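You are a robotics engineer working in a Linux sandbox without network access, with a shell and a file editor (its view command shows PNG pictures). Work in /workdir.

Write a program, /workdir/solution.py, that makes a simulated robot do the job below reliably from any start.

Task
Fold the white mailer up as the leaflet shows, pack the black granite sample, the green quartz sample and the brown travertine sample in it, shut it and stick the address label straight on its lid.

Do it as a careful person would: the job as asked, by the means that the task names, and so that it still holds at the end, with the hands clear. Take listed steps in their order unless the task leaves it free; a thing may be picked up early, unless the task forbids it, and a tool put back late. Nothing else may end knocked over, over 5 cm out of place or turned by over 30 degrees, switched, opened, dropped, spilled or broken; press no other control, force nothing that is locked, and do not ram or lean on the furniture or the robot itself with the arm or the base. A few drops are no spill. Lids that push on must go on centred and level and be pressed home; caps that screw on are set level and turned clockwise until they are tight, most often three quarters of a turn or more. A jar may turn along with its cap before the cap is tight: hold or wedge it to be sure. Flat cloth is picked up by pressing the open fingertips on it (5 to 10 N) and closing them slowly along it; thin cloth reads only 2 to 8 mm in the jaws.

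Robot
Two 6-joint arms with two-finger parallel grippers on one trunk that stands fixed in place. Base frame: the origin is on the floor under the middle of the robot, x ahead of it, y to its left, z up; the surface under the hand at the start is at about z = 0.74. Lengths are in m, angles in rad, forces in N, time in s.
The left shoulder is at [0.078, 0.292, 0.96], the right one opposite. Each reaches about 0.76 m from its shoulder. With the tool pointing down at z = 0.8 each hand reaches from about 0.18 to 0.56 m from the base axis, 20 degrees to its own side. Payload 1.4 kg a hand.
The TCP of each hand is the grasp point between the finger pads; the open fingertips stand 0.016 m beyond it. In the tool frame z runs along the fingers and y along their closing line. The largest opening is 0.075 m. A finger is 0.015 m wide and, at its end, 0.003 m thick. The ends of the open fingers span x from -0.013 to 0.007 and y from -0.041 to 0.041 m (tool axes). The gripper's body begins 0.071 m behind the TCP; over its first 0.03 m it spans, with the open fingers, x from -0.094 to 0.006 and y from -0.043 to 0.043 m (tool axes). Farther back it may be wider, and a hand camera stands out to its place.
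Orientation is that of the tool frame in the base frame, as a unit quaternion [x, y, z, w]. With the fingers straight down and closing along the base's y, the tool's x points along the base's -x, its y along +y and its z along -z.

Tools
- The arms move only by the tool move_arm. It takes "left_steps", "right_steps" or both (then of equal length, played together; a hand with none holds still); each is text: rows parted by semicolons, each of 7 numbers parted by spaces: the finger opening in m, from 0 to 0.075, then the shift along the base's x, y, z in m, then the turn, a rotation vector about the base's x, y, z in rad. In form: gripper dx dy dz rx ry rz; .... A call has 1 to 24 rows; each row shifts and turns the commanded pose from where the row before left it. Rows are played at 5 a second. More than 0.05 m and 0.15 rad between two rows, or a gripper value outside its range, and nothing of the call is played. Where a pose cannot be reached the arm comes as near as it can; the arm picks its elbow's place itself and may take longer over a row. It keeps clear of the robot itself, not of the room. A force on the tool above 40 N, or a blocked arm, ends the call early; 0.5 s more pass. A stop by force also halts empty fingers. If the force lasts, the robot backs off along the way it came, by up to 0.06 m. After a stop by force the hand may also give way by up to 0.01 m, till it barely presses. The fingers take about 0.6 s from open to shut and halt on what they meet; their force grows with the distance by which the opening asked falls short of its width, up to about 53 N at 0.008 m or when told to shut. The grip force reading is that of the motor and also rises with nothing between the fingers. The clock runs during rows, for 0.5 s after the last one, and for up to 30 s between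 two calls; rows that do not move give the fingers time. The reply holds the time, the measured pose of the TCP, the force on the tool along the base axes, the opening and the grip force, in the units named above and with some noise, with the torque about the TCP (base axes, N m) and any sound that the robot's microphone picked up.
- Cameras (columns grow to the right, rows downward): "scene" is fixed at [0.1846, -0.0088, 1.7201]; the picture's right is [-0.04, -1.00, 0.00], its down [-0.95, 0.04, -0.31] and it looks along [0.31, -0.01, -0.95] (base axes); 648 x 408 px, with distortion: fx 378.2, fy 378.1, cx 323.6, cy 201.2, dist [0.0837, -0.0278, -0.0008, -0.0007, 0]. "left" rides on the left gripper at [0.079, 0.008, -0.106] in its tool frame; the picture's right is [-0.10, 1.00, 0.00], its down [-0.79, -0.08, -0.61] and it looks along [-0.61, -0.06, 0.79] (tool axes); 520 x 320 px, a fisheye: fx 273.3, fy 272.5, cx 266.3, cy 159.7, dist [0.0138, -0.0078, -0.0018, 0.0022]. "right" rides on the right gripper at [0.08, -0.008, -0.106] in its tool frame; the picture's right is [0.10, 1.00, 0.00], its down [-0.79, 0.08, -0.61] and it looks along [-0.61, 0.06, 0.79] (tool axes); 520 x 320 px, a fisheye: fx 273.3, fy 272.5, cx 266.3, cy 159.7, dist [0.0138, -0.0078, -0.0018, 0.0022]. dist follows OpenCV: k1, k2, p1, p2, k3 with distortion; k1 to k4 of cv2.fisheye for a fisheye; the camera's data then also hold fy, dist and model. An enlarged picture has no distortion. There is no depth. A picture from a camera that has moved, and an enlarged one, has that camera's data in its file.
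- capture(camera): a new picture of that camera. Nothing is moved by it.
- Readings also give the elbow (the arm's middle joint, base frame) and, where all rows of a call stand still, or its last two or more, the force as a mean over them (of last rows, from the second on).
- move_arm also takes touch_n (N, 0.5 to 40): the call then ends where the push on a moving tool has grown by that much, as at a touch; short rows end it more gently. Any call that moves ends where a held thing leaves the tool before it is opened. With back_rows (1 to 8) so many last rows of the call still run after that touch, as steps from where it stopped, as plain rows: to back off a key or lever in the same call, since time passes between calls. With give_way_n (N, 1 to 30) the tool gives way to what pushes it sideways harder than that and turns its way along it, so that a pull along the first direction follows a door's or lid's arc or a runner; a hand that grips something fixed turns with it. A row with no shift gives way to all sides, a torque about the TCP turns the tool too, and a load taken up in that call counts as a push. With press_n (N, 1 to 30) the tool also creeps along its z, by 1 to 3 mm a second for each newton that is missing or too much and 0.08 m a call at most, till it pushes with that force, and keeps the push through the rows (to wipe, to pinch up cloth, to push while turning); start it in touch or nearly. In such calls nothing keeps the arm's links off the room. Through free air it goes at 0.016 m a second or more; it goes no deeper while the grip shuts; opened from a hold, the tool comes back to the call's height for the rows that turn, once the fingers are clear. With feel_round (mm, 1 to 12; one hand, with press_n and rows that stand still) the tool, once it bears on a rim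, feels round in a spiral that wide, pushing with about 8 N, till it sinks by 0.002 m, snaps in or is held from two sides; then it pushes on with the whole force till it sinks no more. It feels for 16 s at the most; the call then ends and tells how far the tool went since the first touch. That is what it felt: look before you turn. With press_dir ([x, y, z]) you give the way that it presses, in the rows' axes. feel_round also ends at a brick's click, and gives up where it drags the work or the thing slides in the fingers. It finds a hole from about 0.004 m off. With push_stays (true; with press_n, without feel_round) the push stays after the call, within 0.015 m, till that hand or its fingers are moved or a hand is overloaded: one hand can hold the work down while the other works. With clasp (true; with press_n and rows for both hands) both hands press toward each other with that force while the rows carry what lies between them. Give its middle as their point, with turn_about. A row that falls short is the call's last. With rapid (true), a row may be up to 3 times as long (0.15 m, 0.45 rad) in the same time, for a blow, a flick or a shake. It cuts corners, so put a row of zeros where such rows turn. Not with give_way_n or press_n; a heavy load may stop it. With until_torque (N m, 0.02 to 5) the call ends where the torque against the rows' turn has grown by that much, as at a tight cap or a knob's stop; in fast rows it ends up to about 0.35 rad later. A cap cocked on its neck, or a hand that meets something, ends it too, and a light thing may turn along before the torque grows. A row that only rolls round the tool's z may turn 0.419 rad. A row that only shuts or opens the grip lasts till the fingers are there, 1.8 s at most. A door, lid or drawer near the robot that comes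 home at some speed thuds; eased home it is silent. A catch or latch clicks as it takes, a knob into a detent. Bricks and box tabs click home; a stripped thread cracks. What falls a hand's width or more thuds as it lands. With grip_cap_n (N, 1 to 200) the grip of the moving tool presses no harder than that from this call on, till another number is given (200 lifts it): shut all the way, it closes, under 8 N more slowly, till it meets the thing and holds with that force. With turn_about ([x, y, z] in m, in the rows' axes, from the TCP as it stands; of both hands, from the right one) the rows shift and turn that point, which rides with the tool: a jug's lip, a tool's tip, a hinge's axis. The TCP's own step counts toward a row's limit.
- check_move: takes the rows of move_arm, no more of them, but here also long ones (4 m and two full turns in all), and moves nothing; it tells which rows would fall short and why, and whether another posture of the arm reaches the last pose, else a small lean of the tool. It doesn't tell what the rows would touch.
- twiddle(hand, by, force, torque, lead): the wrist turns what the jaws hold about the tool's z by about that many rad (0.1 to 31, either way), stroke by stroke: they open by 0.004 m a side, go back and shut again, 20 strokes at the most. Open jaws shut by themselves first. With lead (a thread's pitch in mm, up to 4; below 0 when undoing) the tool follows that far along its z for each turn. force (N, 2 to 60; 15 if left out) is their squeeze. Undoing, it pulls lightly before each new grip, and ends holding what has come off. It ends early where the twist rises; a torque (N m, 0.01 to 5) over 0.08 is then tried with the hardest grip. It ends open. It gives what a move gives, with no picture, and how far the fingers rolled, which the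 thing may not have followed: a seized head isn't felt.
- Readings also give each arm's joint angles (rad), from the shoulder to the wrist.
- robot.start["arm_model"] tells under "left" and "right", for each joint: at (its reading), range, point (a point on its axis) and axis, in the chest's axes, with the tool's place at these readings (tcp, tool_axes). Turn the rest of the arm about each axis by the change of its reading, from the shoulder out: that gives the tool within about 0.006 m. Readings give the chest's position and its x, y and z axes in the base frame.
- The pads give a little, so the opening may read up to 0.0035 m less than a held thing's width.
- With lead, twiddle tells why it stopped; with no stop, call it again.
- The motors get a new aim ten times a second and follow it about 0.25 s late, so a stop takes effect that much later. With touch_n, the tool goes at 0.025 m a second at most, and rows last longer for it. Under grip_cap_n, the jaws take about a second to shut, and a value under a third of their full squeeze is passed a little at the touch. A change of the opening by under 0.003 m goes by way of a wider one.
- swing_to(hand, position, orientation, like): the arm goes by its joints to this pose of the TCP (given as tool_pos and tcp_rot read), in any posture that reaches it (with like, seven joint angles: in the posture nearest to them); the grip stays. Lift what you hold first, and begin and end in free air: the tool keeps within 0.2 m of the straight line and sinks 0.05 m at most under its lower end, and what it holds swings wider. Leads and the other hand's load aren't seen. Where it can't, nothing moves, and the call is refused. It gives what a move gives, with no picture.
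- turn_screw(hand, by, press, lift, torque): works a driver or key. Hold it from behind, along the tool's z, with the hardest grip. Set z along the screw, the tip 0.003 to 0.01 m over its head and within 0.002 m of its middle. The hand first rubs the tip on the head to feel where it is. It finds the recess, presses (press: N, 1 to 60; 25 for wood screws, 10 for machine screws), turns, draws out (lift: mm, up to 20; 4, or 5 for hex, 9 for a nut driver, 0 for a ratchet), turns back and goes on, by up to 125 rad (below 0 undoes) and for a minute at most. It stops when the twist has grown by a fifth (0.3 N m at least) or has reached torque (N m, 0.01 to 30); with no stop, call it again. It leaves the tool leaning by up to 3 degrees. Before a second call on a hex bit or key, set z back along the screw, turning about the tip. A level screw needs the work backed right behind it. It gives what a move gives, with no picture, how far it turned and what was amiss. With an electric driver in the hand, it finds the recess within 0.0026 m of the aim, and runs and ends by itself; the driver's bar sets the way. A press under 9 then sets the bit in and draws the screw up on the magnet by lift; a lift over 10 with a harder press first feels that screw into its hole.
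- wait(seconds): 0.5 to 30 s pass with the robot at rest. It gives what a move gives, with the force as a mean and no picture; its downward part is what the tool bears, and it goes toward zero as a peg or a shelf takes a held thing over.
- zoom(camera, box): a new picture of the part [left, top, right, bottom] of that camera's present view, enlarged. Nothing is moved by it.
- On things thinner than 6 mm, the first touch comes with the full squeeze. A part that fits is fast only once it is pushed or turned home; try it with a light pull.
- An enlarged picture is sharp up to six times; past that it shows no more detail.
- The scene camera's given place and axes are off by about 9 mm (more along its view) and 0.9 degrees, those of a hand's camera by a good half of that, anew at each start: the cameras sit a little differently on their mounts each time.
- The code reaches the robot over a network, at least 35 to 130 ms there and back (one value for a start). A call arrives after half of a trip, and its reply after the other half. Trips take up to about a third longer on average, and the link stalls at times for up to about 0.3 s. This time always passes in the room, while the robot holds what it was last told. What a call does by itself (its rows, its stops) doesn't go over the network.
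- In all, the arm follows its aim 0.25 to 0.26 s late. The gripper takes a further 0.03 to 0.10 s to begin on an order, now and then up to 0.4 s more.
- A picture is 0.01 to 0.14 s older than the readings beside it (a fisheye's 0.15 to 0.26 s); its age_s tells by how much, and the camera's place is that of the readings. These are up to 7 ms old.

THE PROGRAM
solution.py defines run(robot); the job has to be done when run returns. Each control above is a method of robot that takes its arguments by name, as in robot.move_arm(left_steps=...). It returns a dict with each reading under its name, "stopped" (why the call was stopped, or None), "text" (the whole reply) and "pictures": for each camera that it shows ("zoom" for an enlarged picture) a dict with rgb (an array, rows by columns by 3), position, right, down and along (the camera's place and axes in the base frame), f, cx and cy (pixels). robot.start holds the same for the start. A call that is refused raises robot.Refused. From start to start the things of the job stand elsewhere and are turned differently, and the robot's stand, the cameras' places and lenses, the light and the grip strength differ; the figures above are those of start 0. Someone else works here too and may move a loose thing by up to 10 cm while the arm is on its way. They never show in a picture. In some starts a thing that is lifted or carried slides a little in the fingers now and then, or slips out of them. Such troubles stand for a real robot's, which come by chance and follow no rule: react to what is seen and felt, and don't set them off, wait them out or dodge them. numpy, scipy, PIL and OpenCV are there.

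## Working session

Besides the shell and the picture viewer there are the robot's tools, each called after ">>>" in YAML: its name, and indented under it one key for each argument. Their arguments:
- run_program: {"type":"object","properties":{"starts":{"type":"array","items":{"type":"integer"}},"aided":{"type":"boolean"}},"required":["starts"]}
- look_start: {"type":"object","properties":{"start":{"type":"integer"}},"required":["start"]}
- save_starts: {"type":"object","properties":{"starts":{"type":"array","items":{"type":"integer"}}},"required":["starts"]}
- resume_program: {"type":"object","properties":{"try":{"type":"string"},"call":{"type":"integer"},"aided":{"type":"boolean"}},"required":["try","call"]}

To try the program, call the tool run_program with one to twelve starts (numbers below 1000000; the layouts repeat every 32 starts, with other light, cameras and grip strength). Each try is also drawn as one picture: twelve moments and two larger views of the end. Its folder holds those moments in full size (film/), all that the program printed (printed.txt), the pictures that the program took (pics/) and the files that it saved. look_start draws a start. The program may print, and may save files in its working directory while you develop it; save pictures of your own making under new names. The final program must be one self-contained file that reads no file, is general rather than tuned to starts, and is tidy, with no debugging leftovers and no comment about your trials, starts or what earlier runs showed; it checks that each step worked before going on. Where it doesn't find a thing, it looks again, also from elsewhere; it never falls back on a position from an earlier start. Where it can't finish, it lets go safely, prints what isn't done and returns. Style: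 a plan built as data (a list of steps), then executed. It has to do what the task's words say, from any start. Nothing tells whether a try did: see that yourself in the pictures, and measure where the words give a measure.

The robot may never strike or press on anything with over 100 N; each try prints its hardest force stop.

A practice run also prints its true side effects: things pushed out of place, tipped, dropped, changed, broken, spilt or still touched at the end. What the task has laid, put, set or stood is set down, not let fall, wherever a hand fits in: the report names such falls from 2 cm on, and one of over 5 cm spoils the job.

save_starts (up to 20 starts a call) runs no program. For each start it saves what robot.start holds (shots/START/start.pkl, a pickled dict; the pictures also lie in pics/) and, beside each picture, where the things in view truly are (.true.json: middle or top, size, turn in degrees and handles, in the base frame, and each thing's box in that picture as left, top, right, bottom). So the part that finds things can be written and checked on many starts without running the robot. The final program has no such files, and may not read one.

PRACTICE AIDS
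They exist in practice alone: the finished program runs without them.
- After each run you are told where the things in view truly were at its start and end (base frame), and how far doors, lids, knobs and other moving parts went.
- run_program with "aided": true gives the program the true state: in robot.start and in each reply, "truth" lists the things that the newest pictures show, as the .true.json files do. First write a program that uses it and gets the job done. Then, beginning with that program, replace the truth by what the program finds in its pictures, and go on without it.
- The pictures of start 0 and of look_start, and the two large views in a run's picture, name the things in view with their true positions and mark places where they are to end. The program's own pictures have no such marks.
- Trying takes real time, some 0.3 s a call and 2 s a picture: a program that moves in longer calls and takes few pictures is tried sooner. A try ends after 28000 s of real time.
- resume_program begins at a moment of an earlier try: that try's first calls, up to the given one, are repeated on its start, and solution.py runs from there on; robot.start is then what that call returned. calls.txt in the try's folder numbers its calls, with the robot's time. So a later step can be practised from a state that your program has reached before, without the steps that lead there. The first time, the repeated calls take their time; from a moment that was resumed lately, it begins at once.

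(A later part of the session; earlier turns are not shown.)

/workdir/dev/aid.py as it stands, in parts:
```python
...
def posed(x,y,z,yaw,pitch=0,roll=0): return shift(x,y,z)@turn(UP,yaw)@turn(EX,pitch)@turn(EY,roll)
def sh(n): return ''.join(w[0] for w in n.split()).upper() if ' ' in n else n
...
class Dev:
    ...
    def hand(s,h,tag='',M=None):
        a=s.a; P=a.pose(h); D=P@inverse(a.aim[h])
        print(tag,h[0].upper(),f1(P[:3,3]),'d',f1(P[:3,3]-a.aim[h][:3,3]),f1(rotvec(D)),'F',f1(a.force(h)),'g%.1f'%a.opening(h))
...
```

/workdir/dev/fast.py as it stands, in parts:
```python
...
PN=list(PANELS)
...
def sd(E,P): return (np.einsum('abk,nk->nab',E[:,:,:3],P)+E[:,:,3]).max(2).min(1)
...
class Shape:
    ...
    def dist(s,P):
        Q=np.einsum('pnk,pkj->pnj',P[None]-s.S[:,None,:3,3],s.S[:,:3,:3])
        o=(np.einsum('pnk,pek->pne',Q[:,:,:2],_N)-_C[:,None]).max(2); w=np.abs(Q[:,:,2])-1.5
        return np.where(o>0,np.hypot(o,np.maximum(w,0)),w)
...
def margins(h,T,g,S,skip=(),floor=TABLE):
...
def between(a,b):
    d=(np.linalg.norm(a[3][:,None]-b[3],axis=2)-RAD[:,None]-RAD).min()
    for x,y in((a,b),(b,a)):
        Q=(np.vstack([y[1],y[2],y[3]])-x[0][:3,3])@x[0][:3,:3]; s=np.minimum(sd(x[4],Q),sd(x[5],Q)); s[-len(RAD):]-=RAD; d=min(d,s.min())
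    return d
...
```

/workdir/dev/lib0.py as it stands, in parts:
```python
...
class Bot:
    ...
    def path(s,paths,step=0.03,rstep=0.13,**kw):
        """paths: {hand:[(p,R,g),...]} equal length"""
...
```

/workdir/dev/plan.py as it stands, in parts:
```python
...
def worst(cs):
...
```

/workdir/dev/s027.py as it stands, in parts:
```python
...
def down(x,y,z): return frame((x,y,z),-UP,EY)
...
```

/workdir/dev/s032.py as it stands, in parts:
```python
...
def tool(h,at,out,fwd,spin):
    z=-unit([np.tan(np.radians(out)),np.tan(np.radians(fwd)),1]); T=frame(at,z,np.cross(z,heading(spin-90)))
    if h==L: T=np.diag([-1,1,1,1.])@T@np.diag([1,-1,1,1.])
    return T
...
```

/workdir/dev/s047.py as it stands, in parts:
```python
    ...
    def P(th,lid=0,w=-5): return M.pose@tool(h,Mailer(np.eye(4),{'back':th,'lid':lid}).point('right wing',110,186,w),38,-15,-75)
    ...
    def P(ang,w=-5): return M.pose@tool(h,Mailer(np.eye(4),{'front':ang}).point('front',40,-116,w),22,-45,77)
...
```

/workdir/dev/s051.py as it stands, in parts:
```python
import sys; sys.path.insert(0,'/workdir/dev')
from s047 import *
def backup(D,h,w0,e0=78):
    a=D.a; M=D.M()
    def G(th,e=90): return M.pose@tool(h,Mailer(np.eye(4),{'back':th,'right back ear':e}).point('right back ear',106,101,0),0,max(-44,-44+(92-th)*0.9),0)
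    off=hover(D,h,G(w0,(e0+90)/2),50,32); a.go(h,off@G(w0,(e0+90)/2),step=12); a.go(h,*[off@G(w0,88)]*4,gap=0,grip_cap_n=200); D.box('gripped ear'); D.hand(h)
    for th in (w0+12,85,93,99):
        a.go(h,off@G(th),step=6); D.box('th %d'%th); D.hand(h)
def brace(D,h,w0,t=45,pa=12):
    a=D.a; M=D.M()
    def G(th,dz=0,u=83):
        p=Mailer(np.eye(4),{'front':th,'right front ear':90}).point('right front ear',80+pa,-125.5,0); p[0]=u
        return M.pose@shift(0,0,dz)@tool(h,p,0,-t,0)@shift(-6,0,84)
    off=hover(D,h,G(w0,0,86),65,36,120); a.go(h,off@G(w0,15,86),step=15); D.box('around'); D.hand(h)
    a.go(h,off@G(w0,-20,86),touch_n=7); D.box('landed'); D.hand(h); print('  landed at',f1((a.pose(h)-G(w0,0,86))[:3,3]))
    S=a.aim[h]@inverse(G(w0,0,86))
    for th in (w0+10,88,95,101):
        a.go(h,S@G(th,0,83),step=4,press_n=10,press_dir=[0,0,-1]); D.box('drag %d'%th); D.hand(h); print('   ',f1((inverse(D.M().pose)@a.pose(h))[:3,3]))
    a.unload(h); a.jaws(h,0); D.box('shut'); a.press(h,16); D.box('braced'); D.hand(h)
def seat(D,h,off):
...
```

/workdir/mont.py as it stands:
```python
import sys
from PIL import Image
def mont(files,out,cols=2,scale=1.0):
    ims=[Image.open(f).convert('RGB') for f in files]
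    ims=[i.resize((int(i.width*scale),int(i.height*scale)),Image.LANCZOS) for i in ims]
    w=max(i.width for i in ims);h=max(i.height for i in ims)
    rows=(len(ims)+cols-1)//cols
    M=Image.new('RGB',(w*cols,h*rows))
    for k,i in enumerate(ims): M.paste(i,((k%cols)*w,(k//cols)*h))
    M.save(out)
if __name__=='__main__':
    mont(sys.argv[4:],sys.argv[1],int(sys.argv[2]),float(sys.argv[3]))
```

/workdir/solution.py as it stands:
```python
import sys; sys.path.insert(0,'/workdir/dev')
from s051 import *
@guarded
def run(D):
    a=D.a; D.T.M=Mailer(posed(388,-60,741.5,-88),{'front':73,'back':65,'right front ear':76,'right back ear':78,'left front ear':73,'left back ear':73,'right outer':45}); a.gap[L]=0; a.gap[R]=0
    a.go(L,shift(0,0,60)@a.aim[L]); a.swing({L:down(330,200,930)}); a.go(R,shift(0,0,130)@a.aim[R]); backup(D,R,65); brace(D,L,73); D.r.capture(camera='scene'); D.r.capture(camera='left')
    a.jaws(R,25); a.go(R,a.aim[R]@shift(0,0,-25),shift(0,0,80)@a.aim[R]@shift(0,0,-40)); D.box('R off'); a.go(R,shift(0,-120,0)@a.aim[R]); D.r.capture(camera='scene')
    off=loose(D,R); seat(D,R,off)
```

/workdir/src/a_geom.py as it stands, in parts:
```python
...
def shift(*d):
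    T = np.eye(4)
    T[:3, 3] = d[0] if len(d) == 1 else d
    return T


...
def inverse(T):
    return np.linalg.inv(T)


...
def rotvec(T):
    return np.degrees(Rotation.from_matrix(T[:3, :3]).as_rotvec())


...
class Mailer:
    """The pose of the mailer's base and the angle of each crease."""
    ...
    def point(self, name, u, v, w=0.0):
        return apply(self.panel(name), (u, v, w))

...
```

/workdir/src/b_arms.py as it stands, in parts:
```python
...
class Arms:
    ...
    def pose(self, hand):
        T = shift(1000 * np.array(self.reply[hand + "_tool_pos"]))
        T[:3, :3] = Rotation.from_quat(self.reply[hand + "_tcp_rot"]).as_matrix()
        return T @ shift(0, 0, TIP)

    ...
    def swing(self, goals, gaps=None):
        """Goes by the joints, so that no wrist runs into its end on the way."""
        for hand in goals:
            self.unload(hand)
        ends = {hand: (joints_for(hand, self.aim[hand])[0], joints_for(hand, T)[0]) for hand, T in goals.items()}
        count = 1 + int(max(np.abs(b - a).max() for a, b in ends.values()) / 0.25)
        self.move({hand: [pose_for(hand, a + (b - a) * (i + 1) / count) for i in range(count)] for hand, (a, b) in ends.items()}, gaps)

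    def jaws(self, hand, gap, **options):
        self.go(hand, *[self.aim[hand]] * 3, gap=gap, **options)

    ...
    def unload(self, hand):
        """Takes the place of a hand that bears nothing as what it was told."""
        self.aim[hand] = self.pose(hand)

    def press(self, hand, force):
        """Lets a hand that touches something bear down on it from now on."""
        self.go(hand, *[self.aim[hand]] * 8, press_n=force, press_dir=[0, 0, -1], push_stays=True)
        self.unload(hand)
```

>>> resume_program:
  try: "045_start12"
  call: 133
  aided: true

```text
start 12: the program ran to its end; ended at 353 s after 47 calls; force stops 0; side effects: sample box right front ear is still touched; sample box left front ear is still touched; sample box right back ear is still touched; sample box left back ear is still touched; sample box lid is still touched; picture: runs/051_start12/film.png
truly, at the start (base frame, m): white mailer middle [0.388, -0.075, 0.741], turned -77.0 degrees; black granite sample middle [0.343, 0.238, 0.748], turned 100.0 degrees; white mailer inside top [0.392, -0.074, 0.743], turned -77.0 degrees; green quartz sample middle [0.49, 0.26, 0.748], turned -29.0 degrees; brown travertine sample middle [0.6, 0.201, 0.748], turned 55.0 degrees; address label middle [0.621, -0.328, 0.8], turned -96.0 degrees; white mailer front wall middle [0.299, -0.095, 0.741], turned to -0.0 degrees (shut 90.0, open 0.0); white mailer left inner wall middle [0.342, 0.122, 0.741], turned to 0.0 degrees (shut 90.0, open 0.0); white mailer left wall top middle [0.351, 0.083, 0.741], turned to 0.0 degrees (shut 90.0, open 0.0); white mailer right front ear middle [0.323, -0.197, 0.741], turned to -0.0 degrees (shut 90.0, open 0.0); white mailer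 left front ear middle [0.277, 0.006, 0.741], turned to -0.0 degrees (shut 90.0, open 0.0); white mailer left outer wall middle [0.361, 0.043, 0.741], turned to -0.0 degrees (shut 90.0, open 0.0); white mailer right outer wall middle [0.415, -0.193, 0.741], turned to -0.0 degrees (shut 90.0, open 0.0); white mailer left back ear middle [0.452, 0.047, 0.741], turned to 0.0 degrees (shut 90.0, open 0.0); white mailer back wall middle [0.477, -0.054, 0.741], turned to -0.0 degrees (shut 90.0, open 0.0); white mailer right wall top middle [0.424, -0.233, 0.741], turned to 0.0 degrees (shut 90.0, open 0.0)
truly, at the end (base frame, m): white mailer middle [0.405, -0.06, 0.741], turned -99.0 degrees; white mailer inside top [0.409, -0.06, 0.743], turned -99.0 degrees; green quartz sample middle [0.49, 0.26, 0.748], turned -29.0 degrees; brown travertine sample middle [0.6, 0.201, 0.748], turned 55.0 degrees; address label middle [0.621, -0.328, 0.8], turned -96.0 degrees; white mailer left back ear middle [0.447, 0.014, 0.777], turned to 91.7 degrees (shut 90.0, open 0.0); white mailer right front ear middle [0.363, -0.138, 0.778], turned to 81.4 degrees (shut 90.0, open 0.0); white mailer right back ear middle [0.422, -0.147, 0.777], turned to 80.1 degrees (shut 90.0, open 0.0); white mailer right outer wall middle [0.387, -0.178, 0.749], turned to 12.0 degrees (shut 90.0, open 0.0); white mailer left outer wall middle [0.424, 0.06, 0.742], turned to 0.0 degrees (shut 90.0, open 0.0); white mailer left front ear middle [0.388, 0.022, 0.778], turned to 95.1 degrees (shut 90.0, open 0.0); white mailer right wall top middle [0.381, -0.218, 0.758], turned to 0.8 degrees (shut 90.0, open 0.0); white mailer back wall middle [0.458, -0.068, 0.779], turned to 90.4 degrees (shut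 90.0, open 0.0); white mailer left wall top middle [0.43, 0.1, 0.742], turned to 0.4 degrees (shut 90.0, open 0.0); white mailer front wall middle [0.352, -0.051, 0.779], turned to 90.1 degrees (shut 90.0, open 0.0); white mailer left lid wing middle [0.48, 0.03, 0.868], turned to -0.8 degrees (shut 90.0, open 0.0)
truly, parts that move: white mailer front wall turns from 90 (shut) to 0 (open) degrees: -0 at the start, -0 to 90.1 on the way, 90.1 at the end; white mailer left inner wall turns from 90 (shut) to 0 (open) degrees: 0 at the start, 0 to 0.6 on the way, 0.5 at the end; white mailer left wall top turns from 90 (shut) to 0 (open) degrees: 0 at the start, 0 to 0.5 on the way, 0.4 at the end; white mailer right front ear turns from 90 (shut) to 0 (open) degrees: -0 at the start, -0 to 81.4 on the way, 81.4 at the end; white mailer left front ear turns from 90 (shut) to 0 (open) degrees: -0 at the start, -0 to 95.1 on the way, 95.1 at the end; white mailer left outer wall turns from 90 (shut) to 0 (open) degrees: -0 at the start, -0 to -0 on the way, 0 at the end; white mailer right outer wall turns from 90 (shut) to 0 (open) degrees: -0 at the start, -0 to 45.2 on the way, 12 at the end; white mailer left back ear turns from 90 (shut) to 0 (open) degrees: 0 at the start, 0 to 91.7 on the way, 91.7 at the end
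```

```bash
cd /workdir; R=$(ls -d runs/* | tail -1); cat $R/log.txt | cut -c1-170
```

```text
   gripped ear t=303 (401 -57 742) (-96 0 0) e1 back=65 front=73 LBE=73 LFE=73? lid=-1 RBE=86 RFE=76 RI=1 RO=45 RT=1
 R (441 -139 795) d (1 -0 1) (0 -0 0) F (-0 -1 2) g2.2
   th 77 t=305 (401 -56 742) (-96 0 0) e1 back=76 front=73 LBE=73 LFE=73? lid=-1 RBE=86 RFE=76 RI=1 RO=45 RT=1
 R (431 -139 794) d (2 -0 2) (-0 -0 0) F (2 1 5) g2.2
   th 85 t=306 (402 -56 742) (-97 0 0) e1 back=83 front=73 LBE=73 LFE=73? lid=-1 RBE=85 RFE=76 RI=1 RO=45 RT=1
 R (425 -139 792) d (3 -0 3) (-0 -1 0) F (-0 -0 5) g2.2
   th 93 t=308 (404 -56 745) (-97 0 2) e1 back=90 front=73 LBE=73 LFE=73? lid=-1 RBE=85 RFE=76 RI=1 RO=40 RT=1
 R (420 -138 790) d (4 1 4) (-0 -1 -0) F (2 -0 2) g2.2
   th 99 t=309 (403 -56 746) (-97 -0 3) e1 back=90 front=73 LBE=73 LFE=73? lid=-1 RBE=85 RFE=76 RI=1 RO=34 RT=1
 R (419 -138 789) d (8 1 7) (-0 -2 -0) F (1 -0 4) g2.2
   around t=314 (403 -56 745) (-97 1 3) e1 back=90 front=73? LBE=73 LFE=73 lid=-1? RBE=85 RFE=76 RI=1? RO=35 RT=1
 L (414 27 782) d (-0 -1 1) (0 0 0) F (-0 -0 0) g35.9
   landed t=316 (403 -59 742) (-97 0 0) e1 back=91 front=73? LBE=73 LFE=72 lid=-1? RBE=85 RFE=76 RI=1? RO=28 RT=1
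 L (421 25 770) d (0 0 0) (-0 0 0) F (0 -1 1) g35.9
  landed at (7 -3 4)
   drag 83 t=318 (403 -60 742) (-97 0 0) e1 back=91 front=73? LBE=73 LFE=76 lid=-1? RBE=84 RFE=74 RI=1? RO=8 RT=1
 L (437 21 767) d (4 -0 -4) (-0 -1 0) F (-1 2 9) g36.2
    (-84 24 25)
   drag 88 t=319 (403 -61 742) (-97 0 0) e1 back=91 front=73? LBE=73 LFE=76 lid=-1? RBE=84 RFE=74 RI=1? RT=1
 L (442 21 765) d (3 1 -6) (0 -1 0) F (-6 6 16) g36.5
    (-86 29 23)
   drag 95 t=320 (403 -61 742) (-97 0 0) e1 back=91 front=73? LBE=73 LFE=76 lid=-1? RBE=84 RFE=74 RI=1? RT=1
 L (449 18 764) d (1 -1 -5) (-0 -1 -0) F (-5 3 11) g36.2
    (-84 35 22)
   drag 101 t=321 (404 -60 742) (-98 0 0) e1 back=91 front=73? LBE=73 LFE=76 lid=-1? RBE=83 RFE=74 RI=1? RO=2 RT=1
 L (458 16 760) d (3 -2 -7) (-1 -1 0) F (-3 1 5) g35.9
    (-82 43 19)
   shut t=322 (405 -59 742) (-98 0 0) e0 back=91 front=73? LBE=91 LFE=94 lid=-1? RBE=82 RFE=74 RI=1? RO=10 RT=1
   braced t=324 (405 -59 742) (-99 0 0) e1 back=91 front=73? LBE=91 LFE=95 lid=-1? RBE=82 RFE=74 RI=1? RO=10 RT=1
 L (459 11 759) d (0 0 0) (0 -0 0) F (-3 2 19) g2.2
   R off t=328 (405 -59 742) (-99 0 0) e1 back=91 front=90 LBE=91 LFE=95 LW=-1 lid=-8 RBE=82? RFE=74 RI=1? RO=10? RT=1?
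   outside t=334 (405 -59 742) (-99 0 0) e1 back=91 front=90 LBE=92 LFE=95 LW=-1 lid=-8? RBE=82? RFE=74? RI=1 RO=10? RT=1
 R (367 -289 807) d (0 -1 1) (0 -0 -0) F (1 -0 -1) g75.1
   (125, 122, 25) t=336 (405 -59 742) (-99 0 0) e1 back=91 front=90? LBE=92 LFE=95 LW=-1 lid=-8? RBE=82? RFE=74 RI=1 RO=10? RT=1
   (88, 132, 20) t=338 (405 -59 742) (-99 0 0) e1 back=91 front=90 LBE=92 LFE=95 LW=-1 lid=-8? RBE=78 RFE=74 RI=1? RO=10? RT=1?
   (55, 125, 20) t=339 (405 -59 742) (-99 0 0) e1 back=91 front=90 LBE=92 LFE=95 LW=-1 lid=-8? RBE=78 RFE=74 RI=1? RO=10? RT=1?
   (33, 106, 20) t=340 (405 -59 742) (-99 0 0) e1 back=91 front=90? LBE=92 LFE=95 LW=-1 lid=-7 RBE=78 RFE=74 RI=1? RO=10? RT=1?
   (22, 80, 20) t=341 (405 -59 742) (-99 0 0) e1 back=91 front=90 LBE=92 LFE=95 LW=-1? lid=-7? RBE=78 RFE=74 RI=1? RO=10 RT=1?
   th 200 t=343 (405 -59 742) (-99 0 0) e1 back=90 front=90 LBE=92 LFE=95 LW=-1? lid=-7? RBE=78 RFE=74 RI=1? RO=10 RT=1?
   th 220 t=344 (405 -59 742) (-99 0 0) e1 back=90 front=90 LBE=92 LFE=95 LW=-1? lid=-7? RBE=78 RFE=74 RI=1? RO=10 RT=1
   th 235 t=346 (405 -59 742) (-99 0 0) e1 back=90 front=90 LBE=92 LFE=95 LW=-1? lid=-7? RBE=78 RFE=76 RI=1? RO=12 RT=1
   th 248 t=347 (405 -60 742) (-99 0 0) e1 back=90 front=90 LBE=92 LFE=95 LW=-1? lid=-7? RBE=78 RFE=78 RI=1? RO=12 RT=1
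   th 254 t=348 (405 -60 742) (-99 0 0) e1 back=90 front=90 LBE=92 LFE=95 LW=-1? lid=-7? RBE=80 RFE=81 RI=1? RO=12 RT=1
 R (390 -132 766) d (0 -1 2) (-0 -0 -0) F (2 0 0) g24.0
   g 16 t=349 (405 -60 742) (-99 0 0) e1 back=90 front=90 LBE=92 LFE=95 LW=-1? lid=-7? RBE=78 RFE=78 RI=1? RO=12 RT=1
 R (389 -139 765) d (-0 -1 2) (-0 0 0) F (1 1 -0) g15.9
   g 12 t=350 (405 -60 742) (-99 0 0) e1 back=90 front=90 LBE=92 LFE=95 LW=-1? lid=-7? RBE=79 RFE=80 RI=1? RO=12 RT=1
 R (389 -139 765) d (-0 -1 2) (-0 0 0) F (-2 0 0) g11.9
   g 10 t=352 (405 -60 742) (-99 0 0) e1 back=90 front=90 LBE=92 LFE=95 LW=-1? lid=-7? RBE=80 RFE=81 RI=1? RO=12 RT=1
 R (389 -139 765) d (-0 -1 2) (-0 -0 0) F (-2 -0 0) g10.0
   g 7 t=353 (405 -60 742) (-99 0 0) e1 back=90 front=90 LBE=92 LFE=95 LW=-1? lid=-7? RBE=80 RFE=81 RI=1? RO=12 RT=1
 R (389 -139 765) d (-0 -2 2) (-0 0 -0) F (-1 -0 -0) g8.4
```

```bash
cd /workdir; ls runs/051_start12/pics runs/051_start12/film; python3 mont.py /tmp/m.png 3 0.8 runs/051_start12/pics/*left.png runs/051_start12/film/0[1-5]*.png
```

```text
runs/051_start12/film:
00_292s.png
01_292s.png
02_292s.png
03_308s.png
04_324s.png
05_324s.png
06_325s.png
07_325s.png
08_329s.png
09_347s.png
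10_347s.png
11_353s.png

runs/051_start12/pics:
172_scene.json
172_scene.png
198_scene.json
198_scene.png
199_left.json
199_left.png
203_scene.json
203_scene.png
```

View /tmp/m.png

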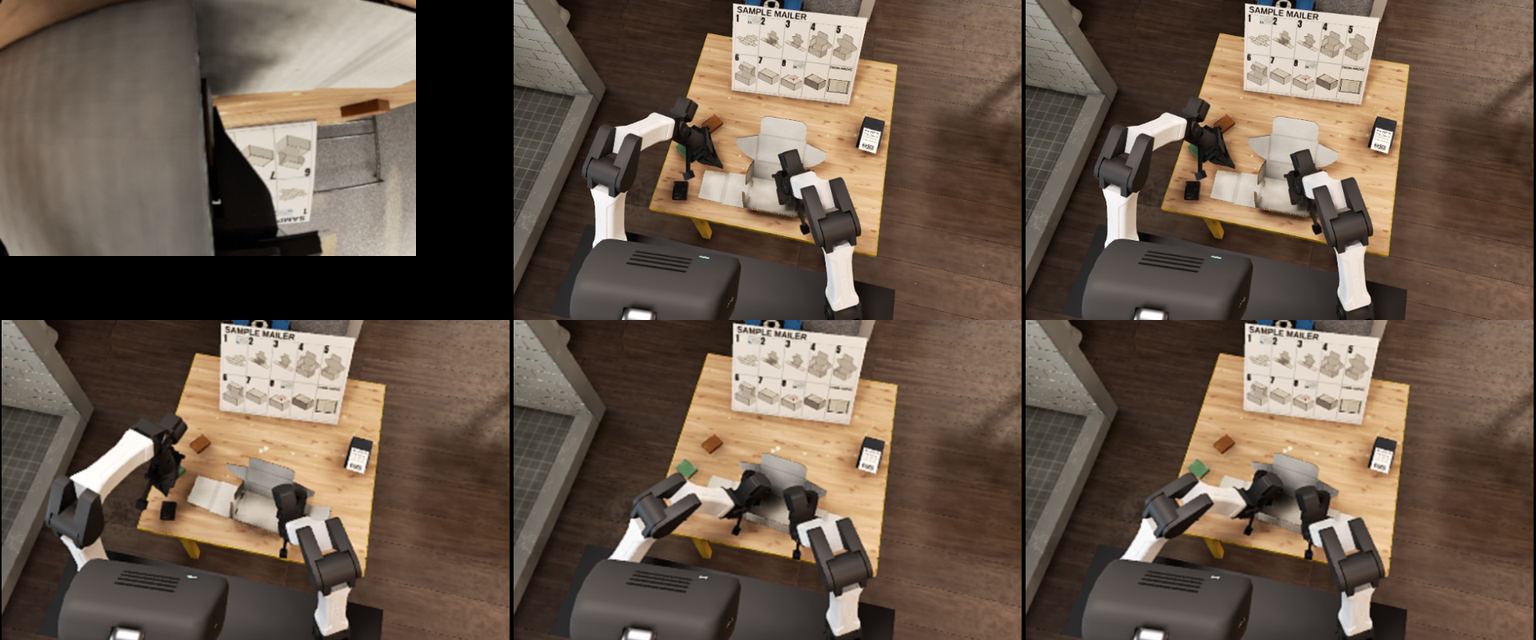

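```bash
cd /workdir
cat > dev/mon.py <<'E'
from fast import *
def monitor(D,limit=2):
    a=D.a; orig=a.move; D.skip={L:(),R:()}; D.watch=True
    def move(paths,gaps=None,step=30,**o):
        if D.watch and D.T.M is not None:
            M=D.T.M; S=Shape(M.pose,M.angles); worst={}
            for h,poses in paths.items():
                G=np.broadcast_to((gaps or {}).get(h,a.gap[h]),len(poses)); P=[a.aim[h]]+list(poses); O=margins(OTHER[h],a.aim[OTHER[h]],a.gap[OTHER[h]],None)[1]
                for A,B,g in zip(P,P[1:],G):
                    n=max(1,int(np.linalg.norm((B-A)[:3,3])/20))
                    for t in np.arange(1,n+1)/n:
                        T=np.eye(4); T[:3,:3]=Rotation.from_rotvec(np.radians(rotvec(B@inverse(A)))*t).as_matrix()@A[:3,:3]; T[:3,3]=A[:3,3]+(B-A)[:3,3]*t
                        m,b=margins(h,T,g,S,('base',)+tuple(D.skip[h]))
                        if len(paths)==1: m['other']=between(b,O)
                        for k,v in m.items():
                            if v<worst.get((h,k),(limit if k!='other' else 10,))[0]:
                                w=''
                                if k in('body','fing'):
                                    Q=(S.P-T[:3,3])@T[:3,:3]; E=b[4] if k=='fing' else b[5]; d=S.dist(b[1] if k=='fing' else b[2]).min(1); e=sd(E,Q)
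                                    d=np.minimum(d,[e[S.own==i].min() for i in range(len(PN))]); d[[i for i,n_ in enumerate(PN) if k=='fing' and n_ in ('base',)+tuple(D.skip[h])]]=99; w=sh(PN[int(d.argmin())])
                                worst[(h,k)]=(v,w)
            if worst:
                f=sys._getframe(1)
                while f.f_code.co_filename=='<string>' or f.f_code.co_name=='move': f=f.f_back
                print('      ! %s:%d'%(f.f_code.co_name,f.f_lineno),' '.join('%s %s %.0f %s'%(h[0].upper(),k,v,w) for (h,k),(v,w) in worst.items()))
        r=orig(paths,gaps,step,**o)
        if 'truth' in a.reply: D.M()
        return r
    a.move=move
E
python3 - <<'E'
s=open('dev/s051.py').read()
s=s.replace("from s047 import *","from s047 import *\nfrom mon import monitor")
s=s.replace("""0,max(-44,-44+(92-th)*0.9),0)
""","""0,max(-50,-50+(92-th)*0.9),spin)
""").replace("def G(th,e=90): return M.pose@tool(h,Mailer(np.eye(4),{'back':th,'right back ear':e})","def G(th,e=94,spin=0): return M.pose@tool(h,Mailer(np.eye(4),{'back':th,'right back ear':e})")
s=s.replace("G(w0,88)]*4","G(w0,94)]*4").replace("(w0+12,85,93,99)","(w0+12,85,92,97)").replace("(w0+10,88,95,101)","(w0+10,88,93)")
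open('dev/s051.py','w').write(s)
s=open('solution.py').read()
s=s.replace("a.gap[R]=0\n","a.gap[R]=0; monitor(D)\n")
open('solution.py','w').write(s)
E
cat > /tmp/h.py <<'E'
import sys; sys.path.insert(0,'/workdir/dev')
from fit import *
B=posed(388,-60,741.5,-88); A={'front':73,'back':65,'right front ear':76,'right back ear':78,'left front ear':73,'left back ear':73,'right outer':45}
H=B@tool(R,(30,-10,1.5),15,-15,30)
for z in (0,40,80,130): print({k:round(v) for k,v in margins(R,shift(0,0,z)@H,0,Shape(B,A),('base',))[0].items()})
for th,e in ((65,84),(65,94),(80,94),(91,94)):
  for dz in ((0,20,50,100) if e==84 else (0,)):
    T=shift(0,0,dz)@B@tool(R,Mailer(np.eye(4),{'back':th,'right back ear':e}).point('right back ear',106,101,0),0,max(-50,-50+(92-th)*0.9),0)
    print(th,e,dz,{k:round(v) for k,v in margins(R,T,32 if e==84 else 3,Shape(B,{**A,'back':th,'right back ear':78 if e==84 else e,'front':73 if th<90 else 90}),('right back ear',))[0].items()})
E
python3 /tmp/h.py
```

```text
{'joint': 57, 'floor': 62, 'chest': 92, 'body': 11, 'fing': 11}
{'joint': 59, 'floor': 102, 'chest': 92, 'body': 26, 'fing': 25}
{'joint': 62, 'floor': 142, 'chest': 92, 'body': 38, 'fing': 41}
{'joint': 51, 'floor': 192, 'chest': 98, 'body': 56, 'fing': 55}
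65 84 0 {'joint': 63, 'floor': 115, 'chest': 121, 'body': 15, 'fing': 15}
65 84 20 {'joint': 65, 'floor': 135, 'chest': 121, 'body': 24, 'fing': 20}
65 84 50 {'joint': 61, 'floor': 165, 'chest': 121, 'body': 32, 'fing': 37}
65 84 100 {'joint': 51, 'floor': 215, 'chest': 121, 'body': 53, 'fing': 62}
65 94 0 {'joint': 63, 'floor': 116, 'chest': 120, 'body': 15, 'fing': 15}
80 94 0 {'joint': 45, 'floor': 81, 'chest': 91, 'body': 13, 'fing': 13}
91 94 0 {'joint': 33, 'floor': 50, 'chest': 76, 'body': 12, 'fing': 8}
```

```bash
cd /workdir; python3 - <<'E'
s=open('dev/s051.py').read()
s=s.replace("""    a.unload(h); a.jaws(h,0); D.box('shut');""","""    a.press(h,14); D.box('pressing'); D.hand(h)
def shut(D,h):
    a=D.a; a.jaws(h,0); D.box('shut');""")
open('dev/s051.py','w').write(s)
s=open('solution.py').read()
s=s.replace("backup(D,R,65); brace(D,L,73);","a.swing({R:down(330,-250,950)}); D.skip={L:('left back ear','left front ear'),R:('right back ear',)}; brace(D,L,73); D.r.capture(camera='scene'); backup(D,R,65); shut(D,L);")
s=s.replace("off=loose","D.skip[R]=('right inner','right top','right outer'); off=loose")
open('solution.py','w').write(s)
E
cat solution.py
```

```text
import sys; sys.path.insert(0,'/workdir/dev')
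from s051 import *
@guarded
def run(D):
    a=D.a; D.T.M=Mailer(posed(388,-60,741.5,-88),{'front':73,'back':65,'right front ear':76,'right back ear':78,'left front ear':73,'left back ear':73,'right outer':45}); a.gap[L]=0; a.gap[R]=0; monitor(D)
    a.go(L,shift(0,0,60)@a.aim[L]); a.swing({L:down(330,200,930)}); a.go(R,shift(0,0,130)@a.aim[R]); a.swing({R:down(330,-250,950)}); D.skip={L:('left back ear','left front ear'),R:('right back ear',)}; brace(D,L,73); D.r.capture(camera='scene'); backup(D,R,65); shut(D,L); D.r.capture(camera='scene'); D.r.capture(camera='left')
    a.jaws(R,25); a.go(R,a.aim[R]@shift(0,0,-25),shift(0,0,80)@a.aim[R]@shift(0,0,-40)); D.box('R off'); a.go(R,shift(0,-120,0)@a.aim[R]); D.r.capture(camera='scene')
    D.skip[R]=('right inner','right top','right outer'); off=loose(D,R); seat(D,R,off)
```

>>> resume_program:
  try: "045_start12"
  call: 133
  aided: true

```text
start 12: the program ran to its end; ended at 357 s after 49 calls; force stops 0; side effects: sample box left front ear is still touched; sample box left back ear is still touched; sample box right side is still touched; sample box right inner is still touched; picture: runs/052_start12/film.png
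truly, at the start (base frame, m): white mailer middle [0.388, -0.075, 0.741], turned -77.0 degrees; black granite sample middle [0.343, 0.238, 0.748], turned 100.0 degrees; white mailer inside top [0.392, -0.074, 0.743], turned -77.0 degrees; green quartz sample middle [0.49, 0.26, 0.748], turned -29.0 degrees; brown travertine sample middle [0.6, 0.201, 0.748], turned 55.0 degrees; address label middle [0.621, -0.328, 0.8], turned -96.0 degrees; white mailer front wall middle [0.299, -0.095, 0.741], turned to -0.0 degrees (shut 90.0, open 0.0); white mailer left inner wall middle [0.342, 0.122, 0.741], turned to 0.0 degrees (shut 90.0, open 0.0); white mailer left wall top middle [0.351, 0.083, 0.741], turned to 0.0 degrees (shut 90.0, open 0.0); white mailer right front ear middle [0.323, -0.197, 0.741], turned to -0.0 degrees (shut 90.0, open 0.0); white mailer left front ear middle [0.277, 0.006, 0.741], turned to -0.0 degrees (shut 90.0, open 0.0); white mailer left outer wall middle [0.361, 0.043, 0.741], turned to -0.0 degrees (shut 90.0, open 0.0); white mailer right outer wall middle [0.415, -0.193, 0.741], turned to -0.0 degrees (shut 90.0, open 0.0); white mailer left back ear middle [0.452, 0.047, 0.741], turned to 0.0 degrees (shut 90.0, open 0.0); white mailer back wall middle [0.477, -0.054, 0.741], turned to -0.0 degrees (shut 90.0, open 0.0); white mailer right wall top middle [0.424, -0.233, 0.741], turned to 0.0 degrees (shut 90.0, open 0.0)
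truly, at the end (base frame, m): white mailer middle [0.403, -0.063, 0.742], turned -90.0 degrees; white mailer inside top [0.407, -0.063, 0.744], turned -90.0 degrees; green quartz sample middle [0.49, 0.26, 0.748], turned -29.0 degrees; brown travertine sample middle [0.6, 0.201, 0.748], turned 55.0 degrees; address label middle [0.621, -0.328, 0.8], turned -96.0 degrees; white mailer right inner wall middle [0.403, -0.132, 0.782], turned to 80.5 degrees (shut 90.0, open 0.0); white mailer right outer wall middle [0.403, -0.147, 0.78], turned to 89.2 degrees (shut 90.0, open 0.0); white mailer right front ear middle [0.373, -0.144, 0.779], turned to 89.4 degrees (shut 90.0, open 0.0); white mailer left back ear middle [0.432, 0.017, 0.778], turned to 90.2 degrees (shut 90.0, open 0.0); white mailer right wall top middle [0.403, -0.144, 0.818], turned to 86.3 degrees (shut 90.0, open 0.0); white mailer left front ear middle [0.372, 0.017, 0.778], turned to 89.0 degrees (shut 90.0, open 0.0); white mailer left outer wall middle [0.402, 0.058, 0.742], turned to 1.2 degrees (shut 90.0, open 0.0); white mailer front wall middle [0.348, -0.064, 0.779], turned to 89.7 degrees (shut 90.0, open 0.0); white mailer left wall top middle [0.401, 0.098, 0.743], turned to 0.4 degrees (shut 90.0, open 0.0); white mailer back wall middle [0.457, -0.063, 0.78], turned to 89.3 degrees (shut 90.0, open 0.0); white mailer left lid wing middle [0.459, 0.038, 0.868], turned to -0.9 degrees (shut 90.0, open 0.0)
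truly, parts that move: white mailer front wall turns from 90 (shut) to 0 (open) degrees: -0 at the start, -0 to 92.6 on the way, 89.7 at the end; white mailer left inner wall turns from 90 (shut) to 0 (open) degrees: 0 at the start, 0 to 0.6 on the way, 0.5 at the end; white mailer left wall top turns from 90 (shut) to 0 (open) degrees: 0 at the start, 0 to 0.5 on the way, 0.4 at the end; white mailer right front ear turns from 90 (shut) to 0 (open) degrees: -0 at the start, -0 to 90 on the way, 89.4 at the end; white mailer left front ear turns from 90 (shut) to 0 (open) degrees: -0 at the start, -0 to 91.6 on the way, 89 at the end; white mailer left outer wall turns from 90 (shut) to 0 (open) degrees: -0 at the start, -0 to 1.4 on the way, 1.2 at the end; white mailer right outer wall turns from 90 (shut) to 0 (open) degrees: -0 at the start, -0 to 90.3 on the way, 89.2 at the end; white mailer left back ear turns from 90 (shut) to 0 (open) degrees: 0 at the start, 0 to 90.9 on the way, 90.2 at the end
```

```bash
cd /workdir; R=$(ls -d runs/* | tail -1); cat $R/log.txt | cut -c1-170
```

```text
      ! brace:15 L body 1 LFE
   around t=304 (389 -60 742) (-88 0 0) e1 back=65 front=73 LBE=73 LFE=73 LW=-1 lid=-1 RBE=78? RFE=76? RI=1 RO=45? RT=1?
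 L (387 27 773) d (-1 -0 -0) (0 -0 0) F (-1 -0 2) g35.9
      ! brace:16 L body -11 LFE L fing -1 LO
   landed t=306 (389 -60 742) (-88 0 0) e1 back=65 front=76 LBE=73 LFE=73 LW=-1 lid=-1 RBE=78? RFE=76? RI=1 RO=45? RT=1?
 L (390 27 767) d (0 0 0) (-0 0 0) F (0 -0 -0) g35.9
  landed at (2 1 9)
   drag 83 t=307 (389 -60 742) (-88 0 0) e1 back=65 front=91 LBE=73 LFE=80 LW=-1 lid=-1 RBE=78? RFE=76? RI=1 RO=45? RT=1?
 L (409 24 765) d (6 -1 -2) (-0 -2 1) F (-1 3 8) g36.2
    (-83 22 24)
      ! brace:19 L body 2 LFE
   drag 88 t=308 (390 -62 742) (-89 0 0) e1 back=64 front=93 LBE=73 LFE=80 LW=-1 lid=-1 RBE=78? RFE=76? RI=1 RO=45? RT=1?
 L (414 24 764) d (5 -0 -3) (0 -2 0) F (-6 5 16) g36.5
    (-85 26 22)
      ! brace:19 L body -0 LFE
   drag 93 t=309 (392 -63 742) (-89 0 0) e1 back=64 front=93 LBE=73 LFE=80 LW=-1 lid=-1 RBE=78? RFE=76? RI=1 RO=45? RT=1?
 L (417 22 763) d (2 -2 -3) (-0 -1 -0) F (-7 4 14) g36.2
    (-84 27 22)
      ! brace:20 L body 1 LFE
   pressing t=312 (393 -63 742) (-89 0 0) e1 back=64 front=93 LBE=73 LFE=80 LW=-1 lid=-1 RBE=78? RFE=76? RI=1 RO=45? RT=1?
 L (418 21 763) d (0 0 0) (-0 0 0) F (-6 4 18) g36.5
   gripped ear t=318 (393 -67 742) (-91 0 0) e1 back=63 front=93? LBE=73 LFE=78 LW=-1? lid=-1? RBE=90 RFE=88 RI=1? RO=45 RT=1
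 R (443 -145 794) d (-2 -4 -0) (-1 1 1) F (-3 -1 1) g2.2
   th 77 t=320 (393 -67 742) (-91 0 0) e1 back=74 front=93? LBE=73 LFE=78 LW=-1? lid=-1? RBE=90 RFE=88 RI=1? RO=45 RT=1
 R (433 -145 793) d (-1 -4 1) (-2 0 1) F (-2 -1 4) g2.2
   th 85 t=322 (394 -67 742) (-91 0 0) e1 back=82 front=93? LBE=73 LFE=78 LW=-1? lid=-1? RBE=90 RFE=88 RI=1? RO=45 RT=1
 R (428 -145 791) d (1 -4 1) (-2 -0 1) F (-2 0 7) g2.2
   th 92 t=324 (394 -67 742) (-91 0 0) e1 back=88 front=93? LBE=73 LFE=78 LW=-1? lid=-1? RBE=90 RFE=88 RI=1? RO=45 RT=1
 R (422 -145 789) d (1 -4 2) (-2 -1 0) F (-6 0 10) g2.2
   th 97 t=324 (394 -67 742) (-91 0 0) e1 back=89 front=93? LBE=73 LFE=78 LW=-1? lid=-1? RBE=90 RFE=88 RI=1? RO=45 RT=1
 R (421 -145 788) d (4 -3 4) (-2 -1 0) F (-5 -1 10) g2.2
      ! shut:22 L body 0 LFE
   shut t=326 (398 -66 742) (-92 0 0) e0 back=89 front=93? LBE=91 LFE=92 LW=-1? lid=-1? RBE=88 RFE=85 RI=1? RO=44 RT=1
      ! shut:22 L body -4 LFE
   braced t=328 (398 -66 742) (-92 0 0) e1 back=89 front=93? LBE=91 LFE=92 LW=-1? lid=-1? RBE=88 RFE=85 RI=1? RO=44 RT=1
 L (423 10 765) d (0 0 0) (-0 0 -0) F (-2 -1 17) g2.2
   R off t=331 (400 -65 742) (-91 0 0) e0 back=89 front=90 LBE=90 LFE=91 LO=1 LW=-1 lid=-1? RBE=85? RFE=85? RI=1 RO=44? RT=1
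   outside t=338 (401 -65 742) (-91 0 0) e0 back=89 front=90 LBE=90 LFE=91 LO=1 LW=-1 lid=-1? RBE=85? RFE=85? RI=1 RO=44? RT=1
 R (392 -297 806) d (0 0 0) (0 -0 0) F (2 -1 -0) g75.1
   (125, 122, 25) t=340 (401 -65 742) (-91 0 0) e1 back=89 front=90 LBE=90 LFE=91 LO=1 LW=-1 lid=-1? RBE=85? RFE=85? RI=2 RO=44? RT=2
   (88, 132, 20) t=341 (401 -65 742) (-91 0 0) e1 back=89 front=90 LBE=90 LFE=91 LO=1 LW=-1? lid=-1? RBE=85? RFE=85? RI=2 RO=85 RT=2
   (55, 125, 20) t=343 (401 -64 742) (-90 0 0) e1 back=89 front=90? LBE=90 LFE=91 LO=1 LW=-1? lid=-1? RBE=85? RFE=90 RI=13 RO=90 RT=16
   (33, 106, 20) t=344 (402 -64 742) (-90 0 0) e1 back=89? front=90? LBE=90 LFE=91 LO=1 LW=-1? lid=-1? RBE=90 RFE=90 RI=14 RO=90 RT=47
   (22, 80, 20) t=345 (402 -64 742) (-90 0 0) e1 back=89? front=90 LBE=90 LFE=91 LO=1 LW=-1? lid=-1? RBE=90 RFE=90 RI=11 RO=90 RT=78
   th 200 t=347 (402 -64 742) (-90 0 0) e1 back=89? front=90 LBE=90 LFE=91 LO=1 LW=-1? lid=-1? RBE=90 RFE=90 RI=11 RO=90 RT=99
   th 220 t=348 (402 -64 742) (-90 0 0) e1 back=89? front=90 LBE=90 LFE=90 LO=1 LW=-1? lid=-1? RBE=90 RFE=90 RI=28 RO=90 RT=99
   th 235 t=349 (402 -64 742) (-90 0 0) e0 back=89? front=90 LBE=90 LFE=90 LO=1 LW=-1? lid=-1? RBE=90 RFE=90 RI=46 RO=90 RT=99
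   th 248 t=350 (402 -64 742) (-90 0 0) e0 back=89? front=90 LBE=90 LFE=90 LO=1 LW=-1? lid=-1? RBE=90 RFE=90 RI=58 RO=90 RT=99
   th 254 t=352 (402 -64 742) (-90 0 0) e1 back=89? front=90 LBE=90 LFE=90 LO=1 LW=-1? lid=-1? RBE=90 RFE=90 RI=64 RO=90 RT=98
 R (398 -134 768) d (4 6 4) (2 -1 0) F (-2 -1 6) g25.4
   g 16 t=353 (402 -64 742) (-90 0 0) e0 back=89? front=90 LBE=90 LFE=89 LO=1 LW=-1? lid=-1? RBE=89 RFE=89 RI=78 RO=89 RT=88
 R (399 -136 767) d (2 8 5) (3 -1 0) F (-2 2 8) g21.9
   g 12 t=354 (403 -64 742) (-90 0 0) e0 back=89? front=90 LBE=90 LFE=89 LO=1 LW=-1? lid=-1? RBE=89 RFE=89 RI=79 RO=89 RT=88
 R (399 -136 767) d (2 8 5) (3 -1 0) F (1 1 7) g21.6
   g 10 t=355 (403 -63 742) (-90 0 0) e1 back=89? front=90 LBE=90 LFE=89 LO=1 LW=-1? lid=-1? RBE=89 RFE=89 RI=80 RO=89 RT=87
 R (399 -136 767) d (2 8 5) (3 -1 0) F (0 1 5) g21.3
      ! seat:27 R fing 1 RFE
   g 7 t=357 (403 -63 742) (-90 0 0) e1 back=89? front=90 LBE=90 LFE=89 LO=1 LW=-1? lid=-1? RBE=89 RFE=89 RI=80 RO=89 RT=86
 R (399 -136 767) d (2 8 5) (3 -1 0) F (-1 0 6) g21.3
```

```bash
cd /workdir
tail -2 runs/052_start12/calls.txt; cat > solution.py <<'E'
import sys; sys.path.insert(0,'/workdir/dev')
from s051 import *
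@guarded
def run(D):
    a=D.a; D.T.M=Mailer(posed(403,-63,741.5,-90),{'front':90,'back':89,'right front ear':90,'right back ear':90,'left front ear':90,'left back ear':90,'right outer':90,'right top':86,'right inner':80}); a.gap[L]=0; a.gap[R]=7
    h=R
    for i in range(3):
        a.go(h,*[a.aim[h]]*4,gap=0,grip_cap_n=200); D.box('sq'); D.hand(h); print(a.reply['right_gripper_force'],[l for l in a.reply['text'].split('\n') if not l.startswith(('left','right','chest'))])
    D.r.capture(camera=h)
    a.jaws(h,30); D.box('open'); a.go(h,shift(0,0,100)@a.aim[h]); D.box('done'); D.r.capture(camera=h)
E
```

```text
181 355.4 s move_arm
182 356.6 s move_arm
```

>>> resume_program:
  try: "052_start12"
  call: 182
  aided: true

```text
start 12: the program ran to its end; ended at 363 s after 5 calls; force stops 0; side effects: sample box left back ear is still touched; sample box left front ear is still touched; picture: runs/053_start12/film.png
truly, at the start (base frame, m): white mailer middle [0.388, -0.075, 0.741], turned -77.0 degrees; black granite sample middle [0.343, 0.238, 0.748], turned 100.0 degrees; white mailer inside top [0.392, -0.074, 0.743], turned -77.0 degrees; green quartz sample middle [0.49, 0.26, 0.748], turned -29.0 degrees; brown travertine sample middle [0.6, 0.201, 0.748], turned 55.0 degrees; address label middle [0.621, -0.328, 0.8], turned -96.0 degrees; white mailer front wall middle [0.299, -0.095, 0.741], turned to -0.0 degrees (shut 90.0, open 0.0); white mailer left inner wall middle [0.342, 0.122, 0.741], turned to 0.0 degrees (shut 90.0, open 0.0); white mailer left wall top middle [0.351, 0.083, 0.741], turned to 0.0 degrees (shut 90.0, open 0.0); white mailer right front ear middle [0.323, -0.197, 0.741], turned to -0.0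 degrees (shut 90.0, open 0.0); white mailer left front ear middle [0.277, 0.006, 0.741], turned to -0.0 degrees (shut 90.0, open 0.0); white mailer left outer wall middle [0.361, 0.043, 0.741], turned to -0.0 degrees (shut 90.0, open 0.0); white mailer right outer wall middle [0.415, -0.193, 0.741], turned to -0.0 degrees (shut 90.0, open 0.0); white mailer left back ear middle [0.452, 0.047, 0.741], turned to 0.0 degrees (shut 90.0, open 0.0); white mailer back wall middle [0.477, -0.054, 0.741], turned to -0.0 degrees (shut 90.0, open 0.0); white mailer right wall top middle [0.424, -0.233, 0.741], turned to 0.0 degrees (shut 90.0, open 0.0)
truly, at the end (base frame, m): white mailer middle [0.403, -0.063, 0.743], turned -90.0 degrees; black granite sample middle [0.343, 0.238, 0.748], turned 100.0 degrees; white mailer inside top [0.407, -0.063, 0.744], turned -90.0 degrees; green quartz sample middle [0.49, 0.26, 0.748], turned -29.0 degrees; brown travertine sample middle [0.6, 0.201, 0.748], turned 55.0 degrees; address label middle [0.621, -0.328, 0.8], turned -96.0 degrees; white mailer right outer wall middle [0.403, -0.147, 0.781], turned to 89.7 degrees (shut 90.0, open 0.0); white mailer right inner wall middle [0.403, -0.139, 0.783], turned to 101.9 degrees (shut 90.0, open 0.0); white mailer right front ear middle [0.373, -0.143, 0.779], turned to 89.5 degrees (shut 90.0, open 0.0); white mailer left back ear middle [0.433, 0.017, 0.778], turned to 89.8 degrees (shut 90.0, open 0.0); white mailer left front ear middle [0.372, 0.017, 0.778], turned to 89.2 degrees (shut 90.0, open 0.0); white mailer right wall top middle [0.403, -0.143, 0.819], turned to 77.5 degrees (shut 90.0, open 0.0); white mailer right back ear middle [0.434, -0.143, 0.78], turned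 to 89.5 degrees (shut 90.0, open 0.0); white mailer left outer wall middle [0.402, 0.058, 0.742], turned to 0.8 degrees (shut 90.0, open 0.0); white mailer left wall top middle [0.402, 0.098, 0.742], turned to 0.4 degrees (shut 90.0, open 0.0); white mailer front wall middle [0.349, -0.063, 0.779], turned to 89.8 degrees (shut 90.0, open 0.0)
truly, parts that move: white mailer front wall turns from 90 (shut) to 0 (open) degrees: -0 at the start, -0 to 92.6 on the way, 89.8 at the end; white mailer left inner wall turns from 90 (shut) to 0 (open) degrees: 0 at the start, 0 to 0.6 on the way, 0.5 at the end; white mailer left wall top turns from 90 (shut) to 0 (open) degrees: 0 at the start, 0 to 0.5 on the way, 0.4 at the end; white mailer right front ear turns from 90 (shut) to 0 (open) degrees: -0 at the start, -0 to 90 on the way, 89.5 at the end; white mailer left front ear turns from 90 (shut) to 0 (open) degrees: -0 at the start, -0 to 91.6 on the way, 89.2 at the end; white mailer left outer wall turns from 90 (shut) to 0 (open) degrees: -0 at the start, -0 to 1.4 on the way, 0.8 at the end; white mailer right outer wall turns from 90 (shut) to 0 (open) degrees: -0 at the start, -0 to 90.3 on the way, 89.7 at the end; white mailer left back ear turns from 90 (shut) to 0 (open) degrees: 0 at the start, 0 to 90.9 on the way, 89.8 at the end
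```

```bash
cd /workdir; R=$(ls -d runs/* | tail -1); cat $R/log.txt | cut -c1-270
```

```text
   sq t=358 (402 -64 742) (-90 0 0) e1 back=89? front=90 LBE=90 LFE=89 LO=1 RBE=90 RFE=90 RI=108 RO=90 RT=72
 R (398 -142 767) d (-2 -6 -1) (-3 0 3) F (3 5 6) g8.6
54.9 ['time_s: 358.2']
   sq t=360 (402 -64 742) (-90 0 0) e1 back=89? front=90 LBE=90 LFE=89 LO=1 RBE=90 RFE=90 RI=108 RO=90 RT=72
 R (398 -142 766) d (-2 -6 -1) (-3 0 3) F (-1 4 6) g8.6
55.4 ['time_s: 359.7']
   sq t=361 (402 -64 742) (-90 0 0) e1 back=89? front=90 LBE=90 LFE=89 LO=1 RBE=90 RFE=90 RI=108 RO=90 RT=72
 R (398 -142 766) d (-2 -6 -1) (-3 0 3) F (-1 4 7) g8.6
54.6 ['time_s: 361.1']
TROUBLE a pose is out of reach
left_joint angles: [0.831, 0.634, 0.0, 2.051, -0.192, 2.145, 0.658]
right_joint angles: [0.485, 0.442, 0.0, 2.166, 0.129, 1.756, 0.382]
right hand out of reach, approached as far as the arm can: row 1 (row 1: the arm can't take that pose from this posture; short by 0.0 m and 0.052 rad)
 L (424 14 766) d (1 -0 0) (0 -0 -0) F (-2 1 16) g2.2
 R (398 -141 767) d (0 0 0) (-0 0 0) F (-0 0 0) g29.7
   end t=363 (403 -63 742) (-90 0 0) e1 back=89? front=90 LBE=90 LFE=89 LO=1 RBE=90 RFE=90 RI=102 RO=90 RT=77
  File "solution.py", line 10, in run
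    a.jaws(h,30); D.box('open'); a.go(h,shift(0,0,100)@a.aim[h]); D.box('done'); D.r.capture(camera=h)
    ~~~~~~^^^^^^
  File "<string>", line 116, in jaws
```

```bash
cd /workdir
cat > solution.py <<'E'
import sys; sys.path.insert(0,'/workdir/dev')
from s051 import *
@guarded
def run(D):
    a=D.a; D.T.M=M=Mailer(posed(403,-63,741.5,-90),{'front':90,'back':89,'right front ear':90,'right back ear':90,'left front ear':90,'left back ear':90,'right outer':90,'right top':86,'right inner':80}); a.gap[L]=0; a.gap[R]=30
    h=R
    def snd(): print([l for l in a.reply['text'].split('\n') if not l.startswith(('left','right','chest','time'))])
    def Q(hh,t=32,v=6): return M.pose@tool(h,(80,v,hh),0,-t,0)
    a.go(h,Q(25),gap=20,step=8); a.go(h,Q(25),Q(25),gap=11); D.box('guide'); D.hand(h)
    a.go(h,Q(-5),touch_n=7); D.box('touch'); D.hand(h); snd()
    for f in (10,18,28):
        a.go(h,*[a.aim[h]]*8,press_n=f,press_dir=[0,0,-1]); a.unload(h); D.box('press %d'%f); D.hand(h); snd()
    a.jaws(h,30); D.box('open'); a.go(h,shift(0,0,100)@a.aim[h]); D.box('done'); D.r.capture(camera=h)
    a.jaws(L,30); a.go(L,shift(0,0,100)@a.aim[L]); D.box('L off'); D.r.capture(camera='scene'); D.box()
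E
tail -1 runs/053_start12/calls.txt
```

```text
187 363.1 s move_arm
```

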